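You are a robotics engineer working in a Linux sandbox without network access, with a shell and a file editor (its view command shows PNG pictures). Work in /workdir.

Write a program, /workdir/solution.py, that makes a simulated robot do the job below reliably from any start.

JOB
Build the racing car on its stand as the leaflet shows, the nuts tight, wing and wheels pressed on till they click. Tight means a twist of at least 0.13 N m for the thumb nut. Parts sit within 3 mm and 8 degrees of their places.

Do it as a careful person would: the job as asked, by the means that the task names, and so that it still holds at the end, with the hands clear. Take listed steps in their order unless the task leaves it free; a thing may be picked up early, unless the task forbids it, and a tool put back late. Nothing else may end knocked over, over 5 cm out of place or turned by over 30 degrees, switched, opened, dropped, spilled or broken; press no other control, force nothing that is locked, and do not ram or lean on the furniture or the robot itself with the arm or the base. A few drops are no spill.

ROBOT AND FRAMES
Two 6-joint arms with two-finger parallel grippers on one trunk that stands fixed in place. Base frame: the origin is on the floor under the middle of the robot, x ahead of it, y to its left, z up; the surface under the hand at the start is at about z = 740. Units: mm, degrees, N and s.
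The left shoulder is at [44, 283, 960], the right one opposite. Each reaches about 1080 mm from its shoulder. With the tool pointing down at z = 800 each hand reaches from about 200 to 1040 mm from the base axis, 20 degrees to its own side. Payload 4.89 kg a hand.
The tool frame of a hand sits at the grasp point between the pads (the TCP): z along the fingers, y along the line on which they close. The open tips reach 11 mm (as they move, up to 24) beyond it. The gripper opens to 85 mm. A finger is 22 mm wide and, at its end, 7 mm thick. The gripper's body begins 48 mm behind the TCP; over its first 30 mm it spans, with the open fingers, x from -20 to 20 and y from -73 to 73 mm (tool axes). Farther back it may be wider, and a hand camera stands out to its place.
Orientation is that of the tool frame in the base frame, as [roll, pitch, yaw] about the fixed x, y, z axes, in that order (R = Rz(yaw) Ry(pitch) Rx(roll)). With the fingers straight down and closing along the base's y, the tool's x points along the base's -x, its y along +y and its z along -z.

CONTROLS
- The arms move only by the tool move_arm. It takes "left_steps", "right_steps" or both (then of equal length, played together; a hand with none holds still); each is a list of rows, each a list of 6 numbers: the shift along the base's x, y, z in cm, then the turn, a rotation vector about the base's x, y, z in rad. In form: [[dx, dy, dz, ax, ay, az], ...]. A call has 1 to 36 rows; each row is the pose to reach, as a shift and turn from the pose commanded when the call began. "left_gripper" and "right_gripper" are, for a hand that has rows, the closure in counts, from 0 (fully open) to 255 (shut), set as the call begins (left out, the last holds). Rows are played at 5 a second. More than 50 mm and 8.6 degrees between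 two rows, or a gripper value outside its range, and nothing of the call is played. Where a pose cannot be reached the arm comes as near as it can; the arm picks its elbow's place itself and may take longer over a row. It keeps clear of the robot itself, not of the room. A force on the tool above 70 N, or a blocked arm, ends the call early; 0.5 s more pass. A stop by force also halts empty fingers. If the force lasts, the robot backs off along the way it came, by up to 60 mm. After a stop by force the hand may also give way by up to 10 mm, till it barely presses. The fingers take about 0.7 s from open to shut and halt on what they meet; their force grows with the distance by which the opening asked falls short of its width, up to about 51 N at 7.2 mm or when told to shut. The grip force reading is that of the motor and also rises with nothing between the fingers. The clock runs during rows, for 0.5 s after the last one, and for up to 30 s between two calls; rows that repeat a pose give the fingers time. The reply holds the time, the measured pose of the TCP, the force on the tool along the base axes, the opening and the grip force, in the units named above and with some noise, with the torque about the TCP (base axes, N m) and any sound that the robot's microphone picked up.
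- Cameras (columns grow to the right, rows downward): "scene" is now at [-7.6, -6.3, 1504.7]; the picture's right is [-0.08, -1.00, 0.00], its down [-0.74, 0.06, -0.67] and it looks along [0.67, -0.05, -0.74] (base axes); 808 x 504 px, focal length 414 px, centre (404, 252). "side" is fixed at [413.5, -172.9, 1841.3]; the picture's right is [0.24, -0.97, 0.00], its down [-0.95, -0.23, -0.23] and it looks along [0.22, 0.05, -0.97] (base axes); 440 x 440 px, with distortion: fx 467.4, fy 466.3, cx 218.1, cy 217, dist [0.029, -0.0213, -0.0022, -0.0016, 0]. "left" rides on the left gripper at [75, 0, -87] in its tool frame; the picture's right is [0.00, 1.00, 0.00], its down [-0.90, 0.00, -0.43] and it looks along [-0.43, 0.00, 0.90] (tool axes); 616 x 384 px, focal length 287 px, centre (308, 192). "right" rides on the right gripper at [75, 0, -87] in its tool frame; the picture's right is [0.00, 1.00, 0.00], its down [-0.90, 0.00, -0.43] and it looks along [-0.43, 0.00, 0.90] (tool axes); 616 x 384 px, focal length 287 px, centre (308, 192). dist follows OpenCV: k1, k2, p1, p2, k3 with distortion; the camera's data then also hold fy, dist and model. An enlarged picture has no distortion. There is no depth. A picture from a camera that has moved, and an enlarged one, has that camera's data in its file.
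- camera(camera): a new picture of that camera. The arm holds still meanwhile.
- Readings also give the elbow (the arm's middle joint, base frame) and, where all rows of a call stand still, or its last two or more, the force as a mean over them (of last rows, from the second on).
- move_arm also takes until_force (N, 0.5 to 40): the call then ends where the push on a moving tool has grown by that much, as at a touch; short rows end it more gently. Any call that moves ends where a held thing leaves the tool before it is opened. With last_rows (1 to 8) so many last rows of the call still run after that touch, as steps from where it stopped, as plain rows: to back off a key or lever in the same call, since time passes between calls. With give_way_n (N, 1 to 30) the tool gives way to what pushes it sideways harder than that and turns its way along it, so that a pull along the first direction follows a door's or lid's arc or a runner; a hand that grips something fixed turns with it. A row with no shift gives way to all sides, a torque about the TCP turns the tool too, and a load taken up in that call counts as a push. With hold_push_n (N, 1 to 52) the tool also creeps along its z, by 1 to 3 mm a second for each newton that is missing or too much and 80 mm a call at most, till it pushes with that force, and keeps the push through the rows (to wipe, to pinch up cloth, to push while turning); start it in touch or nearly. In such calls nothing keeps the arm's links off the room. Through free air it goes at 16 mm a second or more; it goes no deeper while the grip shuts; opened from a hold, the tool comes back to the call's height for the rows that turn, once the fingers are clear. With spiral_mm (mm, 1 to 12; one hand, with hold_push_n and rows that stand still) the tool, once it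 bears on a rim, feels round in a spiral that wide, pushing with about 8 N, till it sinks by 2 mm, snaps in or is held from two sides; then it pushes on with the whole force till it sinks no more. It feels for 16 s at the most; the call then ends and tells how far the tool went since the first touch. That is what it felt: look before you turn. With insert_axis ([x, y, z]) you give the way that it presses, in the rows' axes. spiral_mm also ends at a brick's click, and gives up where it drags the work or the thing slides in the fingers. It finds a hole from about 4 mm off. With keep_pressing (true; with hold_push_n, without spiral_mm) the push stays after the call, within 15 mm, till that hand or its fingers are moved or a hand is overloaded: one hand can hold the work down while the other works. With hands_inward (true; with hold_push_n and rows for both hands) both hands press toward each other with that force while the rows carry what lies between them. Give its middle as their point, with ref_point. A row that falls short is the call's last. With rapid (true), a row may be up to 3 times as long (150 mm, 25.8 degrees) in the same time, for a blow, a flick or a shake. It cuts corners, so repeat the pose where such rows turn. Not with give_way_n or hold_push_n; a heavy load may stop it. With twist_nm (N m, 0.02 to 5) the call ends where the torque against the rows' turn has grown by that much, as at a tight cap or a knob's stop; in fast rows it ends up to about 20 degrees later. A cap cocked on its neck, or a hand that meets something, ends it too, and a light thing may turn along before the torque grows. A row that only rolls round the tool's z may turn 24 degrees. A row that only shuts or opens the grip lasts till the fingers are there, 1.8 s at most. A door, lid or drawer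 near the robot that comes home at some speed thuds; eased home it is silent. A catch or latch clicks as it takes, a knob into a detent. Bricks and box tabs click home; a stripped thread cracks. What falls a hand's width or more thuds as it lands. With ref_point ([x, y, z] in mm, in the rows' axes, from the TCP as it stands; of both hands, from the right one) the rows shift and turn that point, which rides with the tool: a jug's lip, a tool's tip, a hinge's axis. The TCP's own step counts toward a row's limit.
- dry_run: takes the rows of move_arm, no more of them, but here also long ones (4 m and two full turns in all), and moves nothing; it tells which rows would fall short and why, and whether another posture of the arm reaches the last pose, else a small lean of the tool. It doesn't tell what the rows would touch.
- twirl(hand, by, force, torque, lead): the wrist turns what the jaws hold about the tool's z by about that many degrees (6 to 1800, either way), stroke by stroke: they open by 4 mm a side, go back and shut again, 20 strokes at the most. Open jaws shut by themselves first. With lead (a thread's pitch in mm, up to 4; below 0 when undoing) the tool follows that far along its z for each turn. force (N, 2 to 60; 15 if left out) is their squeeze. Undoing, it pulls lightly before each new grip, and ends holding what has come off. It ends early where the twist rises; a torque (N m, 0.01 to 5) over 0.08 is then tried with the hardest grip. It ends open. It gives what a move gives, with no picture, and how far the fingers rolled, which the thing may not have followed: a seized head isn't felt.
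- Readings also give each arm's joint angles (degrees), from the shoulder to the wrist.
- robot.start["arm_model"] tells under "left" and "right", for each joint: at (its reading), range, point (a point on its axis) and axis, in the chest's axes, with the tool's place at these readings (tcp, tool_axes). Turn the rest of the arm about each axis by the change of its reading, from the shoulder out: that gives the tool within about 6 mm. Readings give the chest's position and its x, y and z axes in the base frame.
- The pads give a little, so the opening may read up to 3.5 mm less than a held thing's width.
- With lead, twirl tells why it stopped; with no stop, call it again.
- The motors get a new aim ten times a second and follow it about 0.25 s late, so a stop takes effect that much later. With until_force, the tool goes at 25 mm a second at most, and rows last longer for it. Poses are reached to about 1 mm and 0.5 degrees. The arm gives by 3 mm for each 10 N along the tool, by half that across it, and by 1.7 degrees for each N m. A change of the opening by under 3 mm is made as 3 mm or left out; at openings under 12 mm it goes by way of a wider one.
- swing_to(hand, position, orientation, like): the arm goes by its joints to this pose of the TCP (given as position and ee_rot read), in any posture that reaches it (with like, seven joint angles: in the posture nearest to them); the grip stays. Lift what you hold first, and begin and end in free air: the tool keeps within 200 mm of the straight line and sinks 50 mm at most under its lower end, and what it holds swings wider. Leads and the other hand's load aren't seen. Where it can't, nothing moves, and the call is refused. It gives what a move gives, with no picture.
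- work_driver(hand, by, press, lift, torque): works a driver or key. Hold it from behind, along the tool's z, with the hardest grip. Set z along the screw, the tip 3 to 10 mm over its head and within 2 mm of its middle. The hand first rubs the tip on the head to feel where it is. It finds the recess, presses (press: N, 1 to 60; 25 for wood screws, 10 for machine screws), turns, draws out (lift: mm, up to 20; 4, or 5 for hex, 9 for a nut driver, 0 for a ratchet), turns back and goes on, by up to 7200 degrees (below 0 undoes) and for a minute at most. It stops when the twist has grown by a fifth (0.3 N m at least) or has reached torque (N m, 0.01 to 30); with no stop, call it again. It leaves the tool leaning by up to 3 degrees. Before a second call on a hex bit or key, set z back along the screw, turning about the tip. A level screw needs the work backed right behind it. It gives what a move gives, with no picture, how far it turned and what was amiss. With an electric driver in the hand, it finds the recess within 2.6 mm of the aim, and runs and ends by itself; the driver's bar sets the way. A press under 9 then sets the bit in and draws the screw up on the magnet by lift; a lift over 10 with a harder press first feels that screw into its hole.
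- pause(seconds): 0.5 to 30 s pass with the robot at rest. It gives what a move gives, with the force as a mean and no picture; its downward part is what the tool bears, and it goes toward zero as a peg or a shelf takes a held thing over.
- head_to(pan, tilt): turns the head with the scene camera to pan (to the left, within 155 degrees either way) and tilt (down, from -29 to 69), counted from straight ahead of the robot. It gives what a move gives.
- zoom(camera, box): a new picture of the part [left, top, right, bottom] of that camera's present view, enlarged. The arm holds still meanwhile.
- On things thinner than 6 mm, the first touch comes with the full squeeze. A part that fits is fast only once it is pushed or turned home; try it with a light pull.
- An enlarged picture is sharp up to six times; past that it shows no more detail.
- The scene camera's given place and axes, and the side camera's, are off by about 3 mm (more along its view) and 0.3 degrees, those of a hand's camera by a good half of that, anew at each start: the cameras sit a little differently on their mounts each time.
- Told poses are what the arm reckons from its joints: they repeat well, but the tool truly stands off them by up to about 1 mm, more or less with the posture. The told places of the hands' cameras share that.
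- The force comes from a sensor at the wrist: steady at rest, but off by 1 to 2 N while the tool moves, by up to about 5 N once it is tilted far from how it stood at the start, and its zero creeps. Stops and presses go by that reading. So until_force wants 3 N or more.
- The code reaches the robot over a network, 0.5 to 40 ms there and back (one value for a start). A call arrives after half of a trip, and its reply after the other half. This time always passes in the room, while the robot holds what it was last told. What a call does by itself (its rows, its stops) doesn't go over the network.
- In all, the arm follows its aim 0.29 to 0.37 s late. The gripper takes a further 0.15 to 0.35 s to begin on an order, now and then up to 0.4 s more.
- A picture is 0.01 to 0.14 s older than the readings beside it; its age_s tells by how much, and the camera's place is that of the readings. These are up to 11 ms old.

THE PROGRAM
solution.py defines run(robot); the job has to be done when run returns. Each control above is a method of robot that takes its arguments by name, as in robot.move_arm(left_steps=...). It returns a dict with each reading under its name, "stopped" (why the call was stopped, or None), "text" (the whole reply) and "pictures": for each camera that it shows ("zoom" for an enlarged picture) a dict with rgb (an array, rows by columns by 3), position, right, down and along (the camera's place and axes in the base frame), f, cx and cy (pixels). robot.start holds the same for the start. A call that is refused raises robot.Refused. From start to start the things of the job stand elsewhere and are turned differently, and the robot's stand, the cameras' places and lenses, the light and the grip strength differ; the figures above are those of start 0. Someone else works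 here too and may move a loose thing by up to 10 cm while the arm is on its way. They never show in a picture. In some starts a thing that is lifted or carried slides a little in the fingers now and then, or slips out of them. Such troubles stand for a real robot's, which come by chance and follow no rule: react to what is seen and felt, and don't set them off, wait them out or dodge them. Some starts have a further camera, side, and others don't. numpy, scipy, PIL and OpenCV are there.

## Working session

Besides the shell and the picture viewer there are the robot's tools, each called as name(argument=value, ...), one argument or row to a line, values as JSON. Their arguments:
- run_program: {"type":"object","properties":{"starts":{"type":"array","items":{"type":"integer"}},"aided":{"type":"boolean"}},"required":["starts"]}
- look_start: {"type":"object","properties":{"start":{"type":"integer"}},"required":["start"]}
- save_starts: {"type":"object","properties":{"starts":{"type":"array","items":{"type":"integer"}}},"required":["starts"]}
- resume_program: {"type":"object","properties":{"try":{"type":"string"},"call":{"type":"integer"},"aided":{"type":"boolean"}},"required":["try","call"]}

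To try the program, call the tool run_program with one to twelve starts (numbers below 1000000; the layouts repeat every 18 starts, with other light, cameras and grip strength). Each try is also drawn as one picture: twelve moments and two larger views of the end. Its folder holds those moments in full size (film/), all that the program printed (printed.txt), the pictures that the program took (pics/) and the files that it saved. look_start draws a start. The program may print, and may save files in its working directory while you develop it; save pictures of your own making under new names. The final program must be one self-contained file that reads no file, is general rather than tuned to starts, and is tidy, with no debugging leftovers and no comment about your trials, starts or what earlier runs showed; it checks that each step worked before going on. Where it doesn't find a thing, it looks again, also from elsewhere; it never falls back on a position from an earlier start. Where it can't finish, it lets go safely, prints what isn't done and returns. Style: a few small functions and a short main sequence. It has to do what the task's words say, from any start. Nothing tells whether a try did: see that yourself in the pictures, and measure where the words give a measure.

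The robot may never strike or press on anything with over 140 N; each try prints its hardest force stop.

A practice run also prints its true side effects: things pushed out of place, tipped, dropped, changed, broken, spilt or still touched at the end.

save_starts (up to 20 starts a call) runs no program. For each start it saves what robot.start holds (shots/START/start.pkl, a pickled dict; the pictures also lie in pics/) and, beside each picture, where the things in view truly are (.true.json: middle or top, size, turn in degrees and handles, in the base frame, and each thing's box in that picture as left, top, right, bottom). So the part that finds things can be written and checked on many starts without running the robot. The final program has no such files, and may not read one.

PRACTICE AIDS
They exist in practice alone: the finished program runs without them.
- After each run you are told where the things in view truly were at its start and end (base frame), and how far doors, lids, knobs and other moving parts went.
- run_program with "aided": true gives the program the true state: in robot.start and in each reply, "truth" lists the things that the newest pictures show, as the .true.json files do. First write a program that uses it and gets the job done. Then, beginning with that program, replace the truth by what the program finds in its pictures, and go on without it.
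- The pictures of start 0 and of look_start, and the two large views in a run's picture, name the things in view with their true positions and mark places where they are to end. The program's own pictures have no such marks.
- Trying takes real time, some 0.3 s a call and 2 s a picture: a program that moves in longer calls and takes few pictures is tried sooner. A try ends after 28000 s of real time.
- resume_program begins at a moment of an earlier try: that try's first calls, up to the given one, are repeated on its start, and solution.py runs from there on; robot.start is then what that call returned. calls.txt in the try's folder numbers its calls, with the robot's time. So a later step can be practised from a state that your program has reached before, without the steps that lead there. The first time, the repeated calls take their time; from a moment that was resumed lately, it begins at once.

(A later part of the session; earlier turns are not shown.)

```bash
cd /workdir; cat src/e_parts.py src/f_bench.py
```

```text
# ---------------------------------------------------------------- the parts and their places

ONE_WAY = [np.eye(4)]
TWO_WAYS = [np.eye(4), turn("z", 180)]
UP = np.array([0.0, 0.0, 1.0])


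SIDES, ENDS, BACK = (("x", 90), ("x", -90)), (("y", 90), ("y", -90)), (("x", 180),)


def any_way(axis):
    return [turn(axis, angle) for angle in range(0, 360, 15)]


@dataclass(eq=False)
class Kind:
    """A sort of part."""
    name: str
    model: Model
    colour: str             # the colour by which it is spotted
    twins: list             # turns that make no difference to it
    grips: list             # points to grip, each with the axis along which the fingers close and the width there
    tumbles: tuple          # turns from its usual way to lie to the other ones
    travel: float           # how far it slides into its place
    short: float = 0.0      # how much of that is left to do once it has been led in
    push: float = 3.0       # the force with which it is led in; more would tip the car or twist it in the fingers
    snaps: bool = False     # whether it is pressed home from there before it is let go
    inward: tuple = (0, 0, -1)
    plain: float = 0.5      # the score from which it counts as plainly seen
    count: int = 1
    holder: Model = None    # what it stands in until it is taken

    def on_table(self, turned):
        return shift(z=-apply(turned, self.model.corners)[:, 2].min()) @ turned

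    @cached_property
    def rests(self):
        """Its ways to lie, the usual one first, each as a pose over the table and the yaw after which it repeats."""
        poses = [shift(z=-(self.holder or self.model).low[2]), *(self.on_table(turn(*way)) for way in self.tumbles)]
        return [(pose, 360 // sum((pose @ twin)[2, :3] @ pose[2, :3] > 0.99 for twin in self.twins)) for pose in poses]

    def tumbled(self, pose):
        """By how many degrees a pose is off the usual way to lie."""
        return min(np.degrees(np.arccos(np.clip((pose @ twin)[2, 2], -1, 1))) for twin in self.twins)

    def leaning(self, rest):
        """Poses on an edge, just over the table, from which it falls into a rest."""
        corners, middle = apply(rest, self.model.corners), apply(rest, self.model.middle)
        foot = corners[corners[:, 2] < 1] - middle
        for angle, yaw in product((30, 45, 60), range(0, 360, 90)):
            leant = turn("zy", (yaw, angle))
            if apply(leant, foot)[:, 0].max() > 0.2 * np.linalg.norm(apply(leant, foot)[:, ::2], axis=1).max():
                yield shift(z=4) @ self.on_table(leant @ rest)

    @cached_property
    def holds(self):
        """The ways to hold it: the tool's pose in its frame, the width there, and how poor a hold that is."""
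        holds = []
        for rank, (point, axis, width) in enumerate(self.grips):
            for lean, roll, aside, depth in product(range(0, 360, 15), (0, 180), (0, -7, 7), (9, 6, 3.5, 1, -1.5)):
                facing = turn("x", 90 * (axis == "z")) @ turn("zyz", (roll, 180 + lean, 90 * (axis == "x")))
                hold = shift(*point) @ facing @ shift(aside, 0, depth - tip(width))
                covers = depth + (6 - abs(aside) / 2) * abs(np.sin(np.radians(2 * lean))) >= 3.5
                if covers and not collide(self.model, np.eye(4), gripper(round(width + 4)), hold, 1.2):
                    holds.append((hold, width, 2 * (9 - depth) + 2 * abs(aside) + rank))
        return holds


@dataclass(eq=False)
class Thing:
    """A part with its pose. It is `sure` once a hand has seen it there from near by."""
    kind: Kind
    pose: np.ndarray
    sure: bool = False

    @property
    def middle(self):
        return apply(self.pose, self.kind.model.middle)

    def holder(self):
        stands = self.kind.holder and abs(self.pose[2, 3] + self.kind.holder.low[2] - TABLE) < 2.5
        return [(self.kind.holder, self.pose)] if stands else []


chassis = Kind("chassis", CHASSIS, "dark", ONE_WAY, [((-12, -3.5, 48), "y", 20.1)], (("x", 0),), 3,
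               plain=0.35, holder=STAND)
controller = Kind("controller", CONTROLLER, "red", TWO_WAYS, [((0, 0, 13), "y", 25.8), ((0, 0, 13), "x", 29.9)],
                  (SIDES[0], ENDS[0], *BACK), 7, push=5.5)
receiver = Kind("receiver", RECEIVER, "yellow", ONE_WAY, [((0, 0, 12.5), "y", 21.7), ((0, 0, 12.5), "x", 29.7)],
                SIDES + ENDS + BACK, 7, push=5.5)
servo = Kind("servo", SERVO, "purple", ONE_WAY,
             [((0, 0, 19), "y", 15.8), ((0, 0, 16), "x", 33.9), ((0, 0, 8), "x", 33.9)],
             (*SIDES, ("y", 90), ("y", -79)), 7, push=5)
motor = Kind("motor", MOTOR, "green", TWO_WAYS,
             [((0, 0, 21.5), "y", 44), *[((0, y, 13), "x", 26.1) for y in (0, -8, 8)]], SIDES[:1], 11.5)
battery = Kind("battery", BATTERY, "blue", TWO_WAYS,
               [*[((x, 0, 15), "y", 33.8) for x in (0, -28, 28)], ((0, 10, 11), "z", 22)], (SIDES[0], ENDS[0]), 7,
               push=5.5)
strap = Kind("strap", STRAP, "orange", TWO_WAYS,
             [*[((x, 0, 11.5), "y", 11.6) for x in (0, -12, 12)], ((0, 0, 1.6), "y", 16), ((0, 3, 7.25), "z", 14.5)],
             (("x", 101), *BACK), 11, push=4.5)
nut = Kind("thumb nut", NUT, "yellow", any_way("z"), [((0, 0, 7), "y", 18.9)], (SIDES[0], *BACK), 8,
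           short=3.7, push=4, count=2)
aerial = Kind("aerial", AERIAL, "pink", any_way("z"), [((0, 0, 104), "y", 4.4), ((0, 0, 27), "y", 9.8)],
              (("x", 91.5),), 16, plain=0.35, holder=BLOCK)
wing = Kind("wing", WING, "white", ONE_WAY, [((0, 0, 12.5), "y", 9.7)], SIDES + ENDS[:1] + BACK, 10.2,
            short=2, snaps=True)
bumper = Kind("bumper", BUMPER, "grey", TWO_WAYS,
              [*[((0, y, 13), "x", 20) for y in (0, -36.5, 36.5)], ((4, 0, 8.2), "z", 16.4)], ENDS[:1], 23, short=16.5)
wheel = Kind("wheel", WHEEL, "dark", any_way("y"), [((0, 0, 0), "x", 55.4)], (("x", 0), *SIDES), 15,
             short=4, push=5, snaps=True, inward=(0, 1, 0), count=4, holder=RACK)
# The easiest to tell come first, so that what they cover is not taken for one of the others.
KINDS = (wheel, battery, strap, wing, servo, motor, controller, aerial, receiver, nut, bumper)

# The leaflet's steps, with the seats in the chassis's frame.
STEPS = [(controller, shift(28, -25, 43)), (receiver, shift(-12, -25, 43)), (servo, shift(-56, -25, 43)),
         (motor, shift(70, 0, 44.5)), (battery, shift(-14, 24, 43)), (strap, shift(-14, 24, 65)),
         *[(nut, shift(x, y, 68.2)) for x, y in STUDS],
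         (aerial, shift(69, -37, 43)), (wing, shift(124, 0, 89.8)), (bumper, shift(-128, 0, 43)),
         *[(wheel, shift(x, s * 67.4, 56) @ turn("z", 90 + s * 90)) for x in (100, -100) for s in BOTH]]


# ---------------------------------------------------------------- the bench and the ways over it

class Bench:
    """All that is known of the work place."""

    def __init__(self, robot):
        self.robot, self.head = robot, Camera(robot, "scene")
        self.hands = Hand(robot, "left"), Hand(robot, "right")
        self.eye = None                     # the pose of the head's camera
        self.car = self.stand = None        # the chassis, and its pose when it is in its place
        self.fixtures = []                  # models and poses of what stays where it is
        self.loose, self.refuted = [], []   # parts on the table; sightings that were wrong
        self.fitted = []                    # kinds and seats of the parts on the car
        self.handled = set()                # the kinds of which a part may have tumbled
        self.tried = []                     # kinds and hands of the attempts that have gone wrong

    def other(self, hand):
        return self.hands[hand is self.hands[0]]

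    def place(self, kind, seat):
        return (self.stand if kind is chassis else self.car.pose) @ seat

    def leave(self, thing):
        """Notes that a thing has left a hand; it has to be looked at again before it is taken."""
        thing.sure = False
        if thing is not self.car:
            self.loose.append(thing)

    def misplaced(self, slack, angle):
        """Whether the car has slid along its stand by more than the slack, or has left its bed between the cheeks."""
        along, *across = (inverse(self.stand) @ self.car.pose)[:3, 3]
        return abs(along) > slack or np.linalg.norm(across) > 2 or apart(self.stand, self.car.pose)[1] > angle

    def strapped(self):
        """Whether the car can be lifted by its strap."""
        return [kind for kind, _ in self.fitted].count(nut) == nut.count

    def occupied(self, seat):
        return any(apart(seat, taken)[0] < 1 for _, taken in self.fitted)

    def shapes(self, without=None):
        """The models and poses of everything but the hands, what they hold, and one thing."""
        held = [without, *(hand.load for hand in self.hands)]
        things = [thing for thing in (self.car, *self.loose) if thing and thing not in held]
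        return (self.fixtures + [(thing.kind.model, thing.pose) for thing in things]
                + [shape for thing in self.loose for shape in thing.holder()]
                + [(kind.model, self.car.pose @ seat) for kind, seat in self.fitted])

    def blockers(self, without=None):
        """What may hide a thing from a camera."""
        shapes = [shape for shape in self.shapes(without) if shape[0] not in (RACK, BLOCK)]
        return shapes + [shape for hand in self.hands for shape in hand.shapes()]

    def obstacles(self, hand, without=None):
        """What a hand must keep clear of. The other hand counts if it is at work; otherwise it makes room."""
        other = self.other(hand)
        busy = other.load or other.way_out is not None
        return self.shapes(without) + ([*other.shapes(), (BULK, other.pose)] if busy else [])

    def missing(self, kind):
        known = [thing.kind for thing in (*self.loose, *(hand.load for hand in self.hands)) if thing]
        return kind.count - (known + [fitted for fitted, _ in self.fitted]).count(kind)


def free(hand, tool, opening, obstacles, margin, carried=None):
    """Whether a hand can be at a pose; `carried` is the model of its load and the tool's pose in that model's frame."""
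    joints = posture(hand.sign, tool)
    moving = [(gripper(round(opening)), tool), (BULK, tool)]
    if joints is None or joints[0][:, 2].min() < TABLE + 75:
        return False
    if min(apply(pose, model.corners)[:, 2].min() for model, pose in moving) < TABLE + 1.5:
        return False
    if carried:
        moving.append((carried[0], tool @ inverse(carried[1])))
    for model, pose in obstacles:
        if any(collide(*shape, model, pose, margin) for shape in moving):
            return False
        if model.reach > 55 and model.distance(apply(inverse(pose), joints[0])).min() < 62:
            return False
    return True


def free_line(hand, start, goal, opening, obstacles, margin, carried=None):
    poses = straight(hand.sign, start, goal, 10 + 2 * margin)
    return poses is not None and all(free(hand, pose, opening, obstacles, margin, carried) for pose in poses)


def strain(hand, tool):
    """How awkward a pose is for an arm; upright, near and with the wrist in mid range is easiest."""
    joints = posture(hand.sign, tool) if tool[2, 2] < -0.45 else None
    if joints is None:
        return np.inf
    stretch = np.linalg.norm(joints[0][2] - (60, 420 * hand.sign, 960))
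    return np.degrees(np.arccos(min(-tool[2, 2], 1))) + 0.03 * abs(joints[1]) + 0.03 * stretch


def route(bench, hand, goal, opening):
    """Poses that lead up, across and down to the goal, clear of everything."""
    carried = (hand.load.kind.model, hand.hold) if hand.load else None
    obstacles, width = bench.obstacles(hand), hand.opening if hand.load else opening

    def raised(tool, height):
        shapes = [(gripper(0), tool), (BULK, tool), *([(carried[0], tool @ inverse(carried[1]))] if carried else [])]
        return shift(z=max(0, TABLE + height - min(apply(pose, model.corners)[:, 2].min() for model, pose in shapes))) @ tool

    beside = [shift(x, y * hand.sign) @ goal for x, y in ((-20, 150), (-20, -150), (-200, 0))]
    detours = [], *([pose] for pose in beside), [shift(520, 150 * hand.sign, TABLE + 330) @ DOWN]
    for detour, height in product(detours, (70, 105, 140, 180, 230, 300)):
        corners = [hand.aim, *(raised(pose, height) for pose in (hand.aim, *detour, goal)), goal]
        legs = list(zip(corners, corners[1:], [1, *[12] * (len(detour) + 1), 1]))
        legs = [leg for leg in legs if max(apart(*leg[:2])) > 0.01]
        if all(free_line(hand, start, end, width, obstacles, margin, carried) for start, end, margin in legs):
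            return [pose for start, end, _ in legs for pose in straight(hand.sign, start, end, 45) + [end]] or [goal]
    raise Trouble(f"the {hand.side} arm finds no free way")


def park(bench, hand):
    """Takes an idle hand out of the other's way and out of the head's view."""
    home = shift(400, 520 * hand.sign, TABLE + 360) @ DOWN
    if not hand.load and hand.way_out is None and apart(hand.aim, home)[0] > 20:
        hand.follow(route(bench, hand, home, hand.opening))


def travel(bench, hand, goal, opening=None):
    park(bench, bench.other(hand))
    hand.draw_back()
    hand.follow(route(bench, hand, goal, max(hand.opening, opening or 0)), opening)


@dataclass
class Grasp:
    """A way to take a thing and to put it down again."""
    hand: Hand
    hold: np.ndarray        # the tool's pose in the thing's frame
    width: float
    tool: np.ndarray        # the tool's pose as it grips
    way_out: np.ndarray     # its pose before and after that
    goal: np.ndarray        # the thing's pose at the end


def way_out(hand, tool, opening, obstacles, carried=None):
    """A free pose that lies a straight move away from a pose among things, or None."""
    level = unit(tool[:3, 2] * (-1, -1, 0))
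    for way in (UP, -tool[:3, 2], level + 0.12 * UP)[:1 if tool[2, 2] < -0.99 else 3]:
        goal = shift(*55 * way) @ tool
        if free_line(hand, tool, goal, opening, obstacles, 1.5, carried):
            return goal
    return None


def outward(kind, pose, distance):
    """The pose of a part that stands this far out of its place."""
    return pose @ shift(*-distance * np.array(kind.inward))


def arrival(hand, kind, hold, width, goal, obstacles, seated):
    """The goal, turned as suits the arm, if a part so held can be brought there and let go; otherwise None."""
    for pose in sorted((goal @ twin for twin in kind.twins), key=lambda pose: strain(hand, pose @ hold)):
        end, hover = pose @ hold, shift(z=30) @ pose @ hold
        if strain(hand, end) == np.inf or seated and kind is nut and np.abs(hold[:2, 2:]).max() > 0.01:
            break
        if seated:
            end = outward(kind, pose, 0 if kind.snaps else kind.short) @ hold
            hover = outward(kind, pose, kind.travel + 12) @ hold
        if (free(hand, end, width + 4, obstacles, 1.5) and way_out(hand, end, width + 4, obstacles) is not None
                and free_line(hand, hover, shift(z=30) @ hover, width, obstacles, 1.5, (kind.model, hold))):
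            return pose
    return None


def plan_grasp(bench, thing, goals, hands, seated=False):
    """The easiest grasp with which a thing gets to the first of the goals that can be had, or None."""
    kind, options = thing.kind, []
    for hand, (index, (hold, _, poorness)), twin in product(hands, enumerate(kind.holds), kind.twins):
        tool = thing.pose @ twin @ hold
        options.append((poorness + strain(hand, tool) + 25 * bench.tried.count((kind, hand)), hand, index, tool))
    options = sorted((option for option in options if option[0] < np.inf), key=lambda option: option[0])
    obstacles = {hand: bench.obstacles(hand, thing) for hand in hands}
    # A thing lifts freely off what it stands in or leans against.
    untouched = {hand: [shape for shape in obstacles[hand] if not collide(kind.model, thing.pose, *shape, 2)]
                 for hand in hands}

    @cache
    def exit_pose(rank):
        _, hand, index, tool = options[rank]
        hold, width, _ = kind.holds[index]
        if free(hand, tool, width + 8, obstacles[hand], 2) and free(hand, tool, width, [], 0):
            return way_out(hand, tool, width + 8, untouched[hand], (kind.model, hold))
        return None

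    for wish in goals:
        best, least, endings = None, np.inf, {}
        for rank, (cost, hand, index, tool) in enumerate(options):
            hold, width, _ = kind.holds[index]
            if cost + 20 >= least or not seated and exit_pose(rank) is None:
                continue
            if (hand, index) not in endings:
                endings[hand, index] = arrival(hand, kind, hold, width, wish, obstacles[hand], seated)
            goal = endings[hand, index]
            if goal is not None and cost + strain(hand, goal @ hold) < least and exit_pose(rank) is not None:
                best, least = Grasp(hand, hold, width, tool, exit_pose(rank), goal), cost + strain(hand, goal @ hold)
        if best:
            return best
    return None


def viewpoint(bench, thing, earlier=()):
    """The hand and the pose of its tool from which a thing shows best, well to the side of the earlier views."""
    model, options = thing.kind.model, []
    points, shapes = apply(thing.pose, model.points[::len(model.points) // 40 + 1]), bench.shapes(thing)
    hands = [hand for hand in bench.hands if not hand.load and hand.way_out is None]
    for yaw, lean in product(range(0, 360, 30), (10, -5, -20, -35)):
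        tool = turn("yz", (lean, yaw)) @ DOWN
        eye = thing.middle - (tool @ CAMERA)[:3, 2] * (190 + model.reach)
        tool = shift(*eye - (tool @ CAMERA)[:3, 3]) @ tool
        hidden = np.any([shape.hides(apply(inverse(pose), eye), apply(inverse(pose), points)) for shape, pose in shapes
                         if shape not in (RACK, BLOCK)], axis=0)
        # Only a slanting look at one of a wheel's faces tells which way round it stands.
        edge_on = max(0, 0.45 - abs((tool @ CAMERA)[:3, 2] @ thing.pose[:3, 1])) if thing.kind is wheel else 0
        same = any(view.pose[:3, 2] @ (tool @ CAMERA)[:3, 2] > 0.85 for view in earlier)
        cost = 150 * (hidden.mean() + edge_on + same)
        options += [(cost + strain(hand, tool) + 0.05 * apart(hand.aim, tool)[1] + 0.02 * apart(hand.aim, tool)[0],
                     hand, tool) for hand in hands]
    for cost, hand, tool in sorted(options, key=lambda option: option[0]):
        if cost < np.inf and free_line(hand, tool, shift(z=40) @ tool, WIDEST, bench.obstacles(hand), 15):
            return hand, tool
    raise Trouble(f"no hand can get a look at the {thing.kind.name}")
```

```bash
cd /workdir; cat src/g_finding.py
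```

```text
# ---------------------------------------------------------------- finding things

def find_car(bench):
    """Finds the chassis with the head's camera, sets both hands' cameras up over it and measures it."""
    for hand in bench.hands:
        park(bench, hand)
    told = bench.head.first
    bench.eye = shift(*told["position"])
    bench.eye[:3, :3] = Rotation.from_matrix(np.c_[told["right"], told["down"], told["along"]]).as_matrix()
    scene = bench.head.snap(bench.eye)
    rests = [(np.eye(4), 360)]
    sightings = [recognise([scene], CHASSIS, "dark", (x, y, TABLE), rests, 50)
                 for x, y, _ in colour_spots(scene, "dark", 50, 90, 10)]
    for _, seed in sorted(sightings, key=lambda sighting: -sighting[0])[:3]:
        poses = [pose for hand in bench.hands if (pose := meet_car(bench, hand, seed)) is not None]
        if len(poses) == 2:
            break
    else:
        raise Trouble("the chassis was not found")
    bench.stand, bench.car = poses[1], Thing(chassis, poses[1], True)
    seen = measure([scene], CHASSIS, bench.stand, (5, 5, 0, 0, 0, 0.3))[0]
    bench.eye = scene.pose = bench.stand @ inverse(seen) @ bench.eye
    leaflet = likeness(scene.behind([(CHASSIS, bench.stand)]), LEAFLET, "white", [bench.stand], 150)[0][1]
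    leaflet = bench.stand @ shift(y=(inverse(bench.stand) @ leaflet)[1, 3])
    bench.fixtures = [(STAND, bench.stand), (LEAFLET, measure([scene], LEAFLET, leaflet, (0, 15, 0, 0, 0, 0))[0])]


def meet_car(bench, hand, seed):
    """The pose of the chassis as a hand sees it near the seed, or None."""
    travel(bench, hand, shift(*seed[:2, 3] - (20, 0), TABLE + 220) @ DOWN, WIDEST)
    view, = hand.look(None)
    hand.calibrate()
    view, = hand.look(None)
    view = view.behind(hand.shapes())
    score, pose = recognise([view], CHASSIS, "dark", seed[:3, 3], [(np.eye(4), 360)], 50)
    pose = measure([view], CHASSIS, pose, (2, 2, 1, 0, 0, 1))[0]
    return pose if score > 0.45 else None


def head_views(bench):
    """Enlarged views from the head of all the table round the stand."""
    for hand in bench.hands:
        park(bench, hand)
    tiles = [[(x + dx, y + dy, 20) for dx in (-190, 190) for dy in (-250, 250)]
             for x in (-160, 140) for y in (-190, 190)]
    return [bench.head.snap(bench.eye, apply(bench.stand, tile)) for tile in tiles]


def overlap(one, other):
    return collide(one.kind.model, one.pose, other.kind.model, other.pose, -2) or apart(one.pose, other.pose)[0] < 8


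def spot(bench, views, kind, rests):
    """Adds the best sightings of a kind to the loose things, as far as some are missing."""
    sightings, blockers = [], bench.blockers()
    height, size = apply(rests[0][0], kind.model.middle)[2], int(np.clip(kind.model.reach, 24, 45))
    for view in (view.behind(blockers) for view in views):
        sightings += [recognise([view], kind.model, kind.colour, (x, y, TABLE), rests, 0.5 * kind.model.reach + 6)
                      for x, y, _ in colour_spots(view, kind.colour, height, size, kind.count + 4)]
    for score, pose in sorted(sightings, key=lambda sighting: -sighting[0]):
        thing = Thing(kind, pose)
        near = np.abs(thing.middle - bench.stand[:3, 3]).max() < 520
        wrong = any(other.kind is kind and np.linalg.norm(other.middle - thing.middle) < 20 for other in bench.refuted)
        clash = any(overlap(thing, other) for other in bench.loose) or any(
            collide(kind.model, pose, *fixture, -6) for fixture in bench.fixtures if fixture[0] in (STAND, LEAFLET))
        if score > 0.8 * kind.plain and near and not wrong and not clash and bench.missing(kind) > 0:
            bench.loose.append(thing)


def confirm(bench, thing):
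    """Has a hand measure a loose thing, from two sides if it may have tumbled; forgets it if it is not there."""
    kind, views = thing.kind, []
    for _ in range(2 if kind in bench.handled else 1):
        hand, tool = viewpoint(bench, thing, views)
        travel(bench, hand, tool, WIDEST)
        view, = hand.look(around(thing.middle, kind.model.reach + 35))
        views.append(view.behind(bench.blockers(thing)))
    rests = kind.rests if kind in bench.handled else kind.rests[:1]
    score, pose = recognise(views, kind.model, kind.colour, (*thing.middle[:2], TABLE), rests, 30)
    if score > kind.plain:
        thing.pose, thing.sure = pose, True
    elif thing is bench.car:
        raise Trouble("the chassis cannot be found")
    else:
        bench.loose.remove(thing)
        bench.refuted.append(thing)


def inspect(bench):
    """Has a hand look at each thing whose pose is in doubt."""
    while doubtful := [thing for thing in (bench.car, *bench.loose) if not thing.sure]:
        confirm(bench, max(doubtful, key=lambda thing: (thing.kind is aerial, -thing.middle[1])))


def take_stock(bench, views):
    """Looks for all that is missing in these views; returns whether everything is accounted for."""
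    for tumbled in (False, True):
        for _ in range(3):
            for kind in KINDS:
                if bench.missing(kind) and (kind in bench.handled or not tumbled):
                    spot(bench, views, kind, kind.rests[1:] if tumbled else kind.rests[:1])
            refuted = len(bench.refuted)
            inspect(bench)
            if len(bench.refuted) == refuted:
                break
    return not any(map(bench.missing, KINDS))


def sweep(bench):
    """Whole views from the hands, one after the other, that take in the table round the stand."""
    for (x, y, yaw), side in product(((-30, 170, -90), (-260, 80, 0), (60, 300, 0), (-200, 300, 0)), BOTH):
        hand = bench.hands[side < 0]
        tool = shift(*bench.stand[:2, 3] + (x, y * side), TABLE + 200) @ turn("z", yaw * side) @ DOWN
        if not hand.load and free(hand, tool, WIDEST, bench.obstacles(hand), 15):
            travel(bench, hand, tool, WIDEST)
            yield hand.look(None)


def survey(bench, most=None):
    """Looks from one place after another until everything is accounted for; returns whether it is."""
    bench.refuted.clear()
    return any(take_stock(bench, views) for views in chain([head_views(bench)], islice(sweep(bench), most)))


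def search(bench, kind):
    """The loose things of a kind; if none is known, it looks for them in all ways to lie."""
    inspect(bench)
    if not any(thing.kind is kind for thing in bench.loose):
        bench.handled.add(kind)
        survey(bench)
    if things := [thing for thing in bench.loose if thing.kind is kind]:
        return things
    raise Trouble(f"the {kind.name} cannot be found")


def sight_load(hand, views):
    """Measures how the hand holds its load."""
    views, pivot = [view.behind(hand.shapes()) for view in views], hand.pose @ shift(z=tip(hand.width) - 5)
    model, known = hand.load.kind.model, hand.pose @ inverse(hand.hold)
    pose, share = measure(views, model, known, (1, 0.4, 0.3, 0.3, 1, 0.3), pivot)
    slid, better = measure(views, model, known, (4, 0.5, 4, 0.5, 6, 0.5), pivot)
    if better > share + 0.03 and max(apart(slid, pose)) > 2:
        pose, share = measure(views, model, slid, (1, 0.4, 1, 0.3, 2, 0.3), pivot)
    hand.hold = inverse(pose) @ hand.pose
    return share


def sight_car(bench, hand, *frames):
    """Measures the chassis anew, and the hand's load; returns the views."""
    views = [view.behind(bench.blockers()) for view in hand.look(*frames)]
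    if hand.load is not bench.car:
        pose, share = measure(views, CHASSIS, bench.car.pose, (3, 1, 0.7, 0.1, 0.1, 0.8))
        if share < 0.35:
            pose = measure(views, CHASSIS, bench.car.pose, (9, 2, 0.7, 0.1, 0.1, 1.5))[0]
            pose, share = measure(views, CHASSIS, pose, (1, 1, 0.7, 0.1, 0.1, 0.5))
        tilted, better = measure(views, CHASSIS, pose, (1, 1, 1.5, 2, 2, 0.7))
        if better > share + 0.02 and apart(tilted, pose)[1] > 0.9:
            pose, share = tilted, better
        if share < 0.25:
            raise Trouble("the car is not where it should be")
        bench.car.pose = pose
    if hand.load:
        sight_load(hand, views)
    return views


def free_spots(bench, kind, ways, most):
    """Poses in which a thing can be left on bare table: so many for each of these ways to lie, the handiest first."""
    view = bench.head.snap(bench.eye).behind(bench.blockers())
    wood = view.from_above(coloured(view.rgb, "wood"), TABLE_GRID) > 0.5
    # The table's front face looks like more table top.
    wood = cv2.medianBlur(np.uint8(wood & np.roll(wood, 12, axis=1)), 5)
    room = 3 * cv2.distanceTransform(wood, cv2.DIST_L2, 5)
    shapes, margin = bench.shapes() + [(CHASSIS, bench.stand)], 20 if kind is chassis else 32
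    places = sorted(product(range(-380, 40, 20), range(-320, 321, 20)), key=lambda p: np.hypot(p[0] + 150, 0.8 * p[1]))

    def roomy(pose):
        cells = np.int32((apply(pose, kind.model.points)[:, :2] - TABLE_GRID[0, 0, :2]) / 3)
        cells = np.clip(cells, 0, np.array(room.shape[::-1]) - 1)
        return (room[cells[:, 1], cells[:, 0]].min() > margin - 8
                and not any(collide(kind.model, pose, *shape, margin) for shape in shapes))

    for way in ways:
        poses = (shift(*bench.stand[:2, 3] + place, TABLE) @ turn("z", yaw) @ way
                 for place, yaw in product(places, (0, 90, -90, 180, 45, -45, 135, -135)))
        yield from islice(filter(roomy, poses), most)
```

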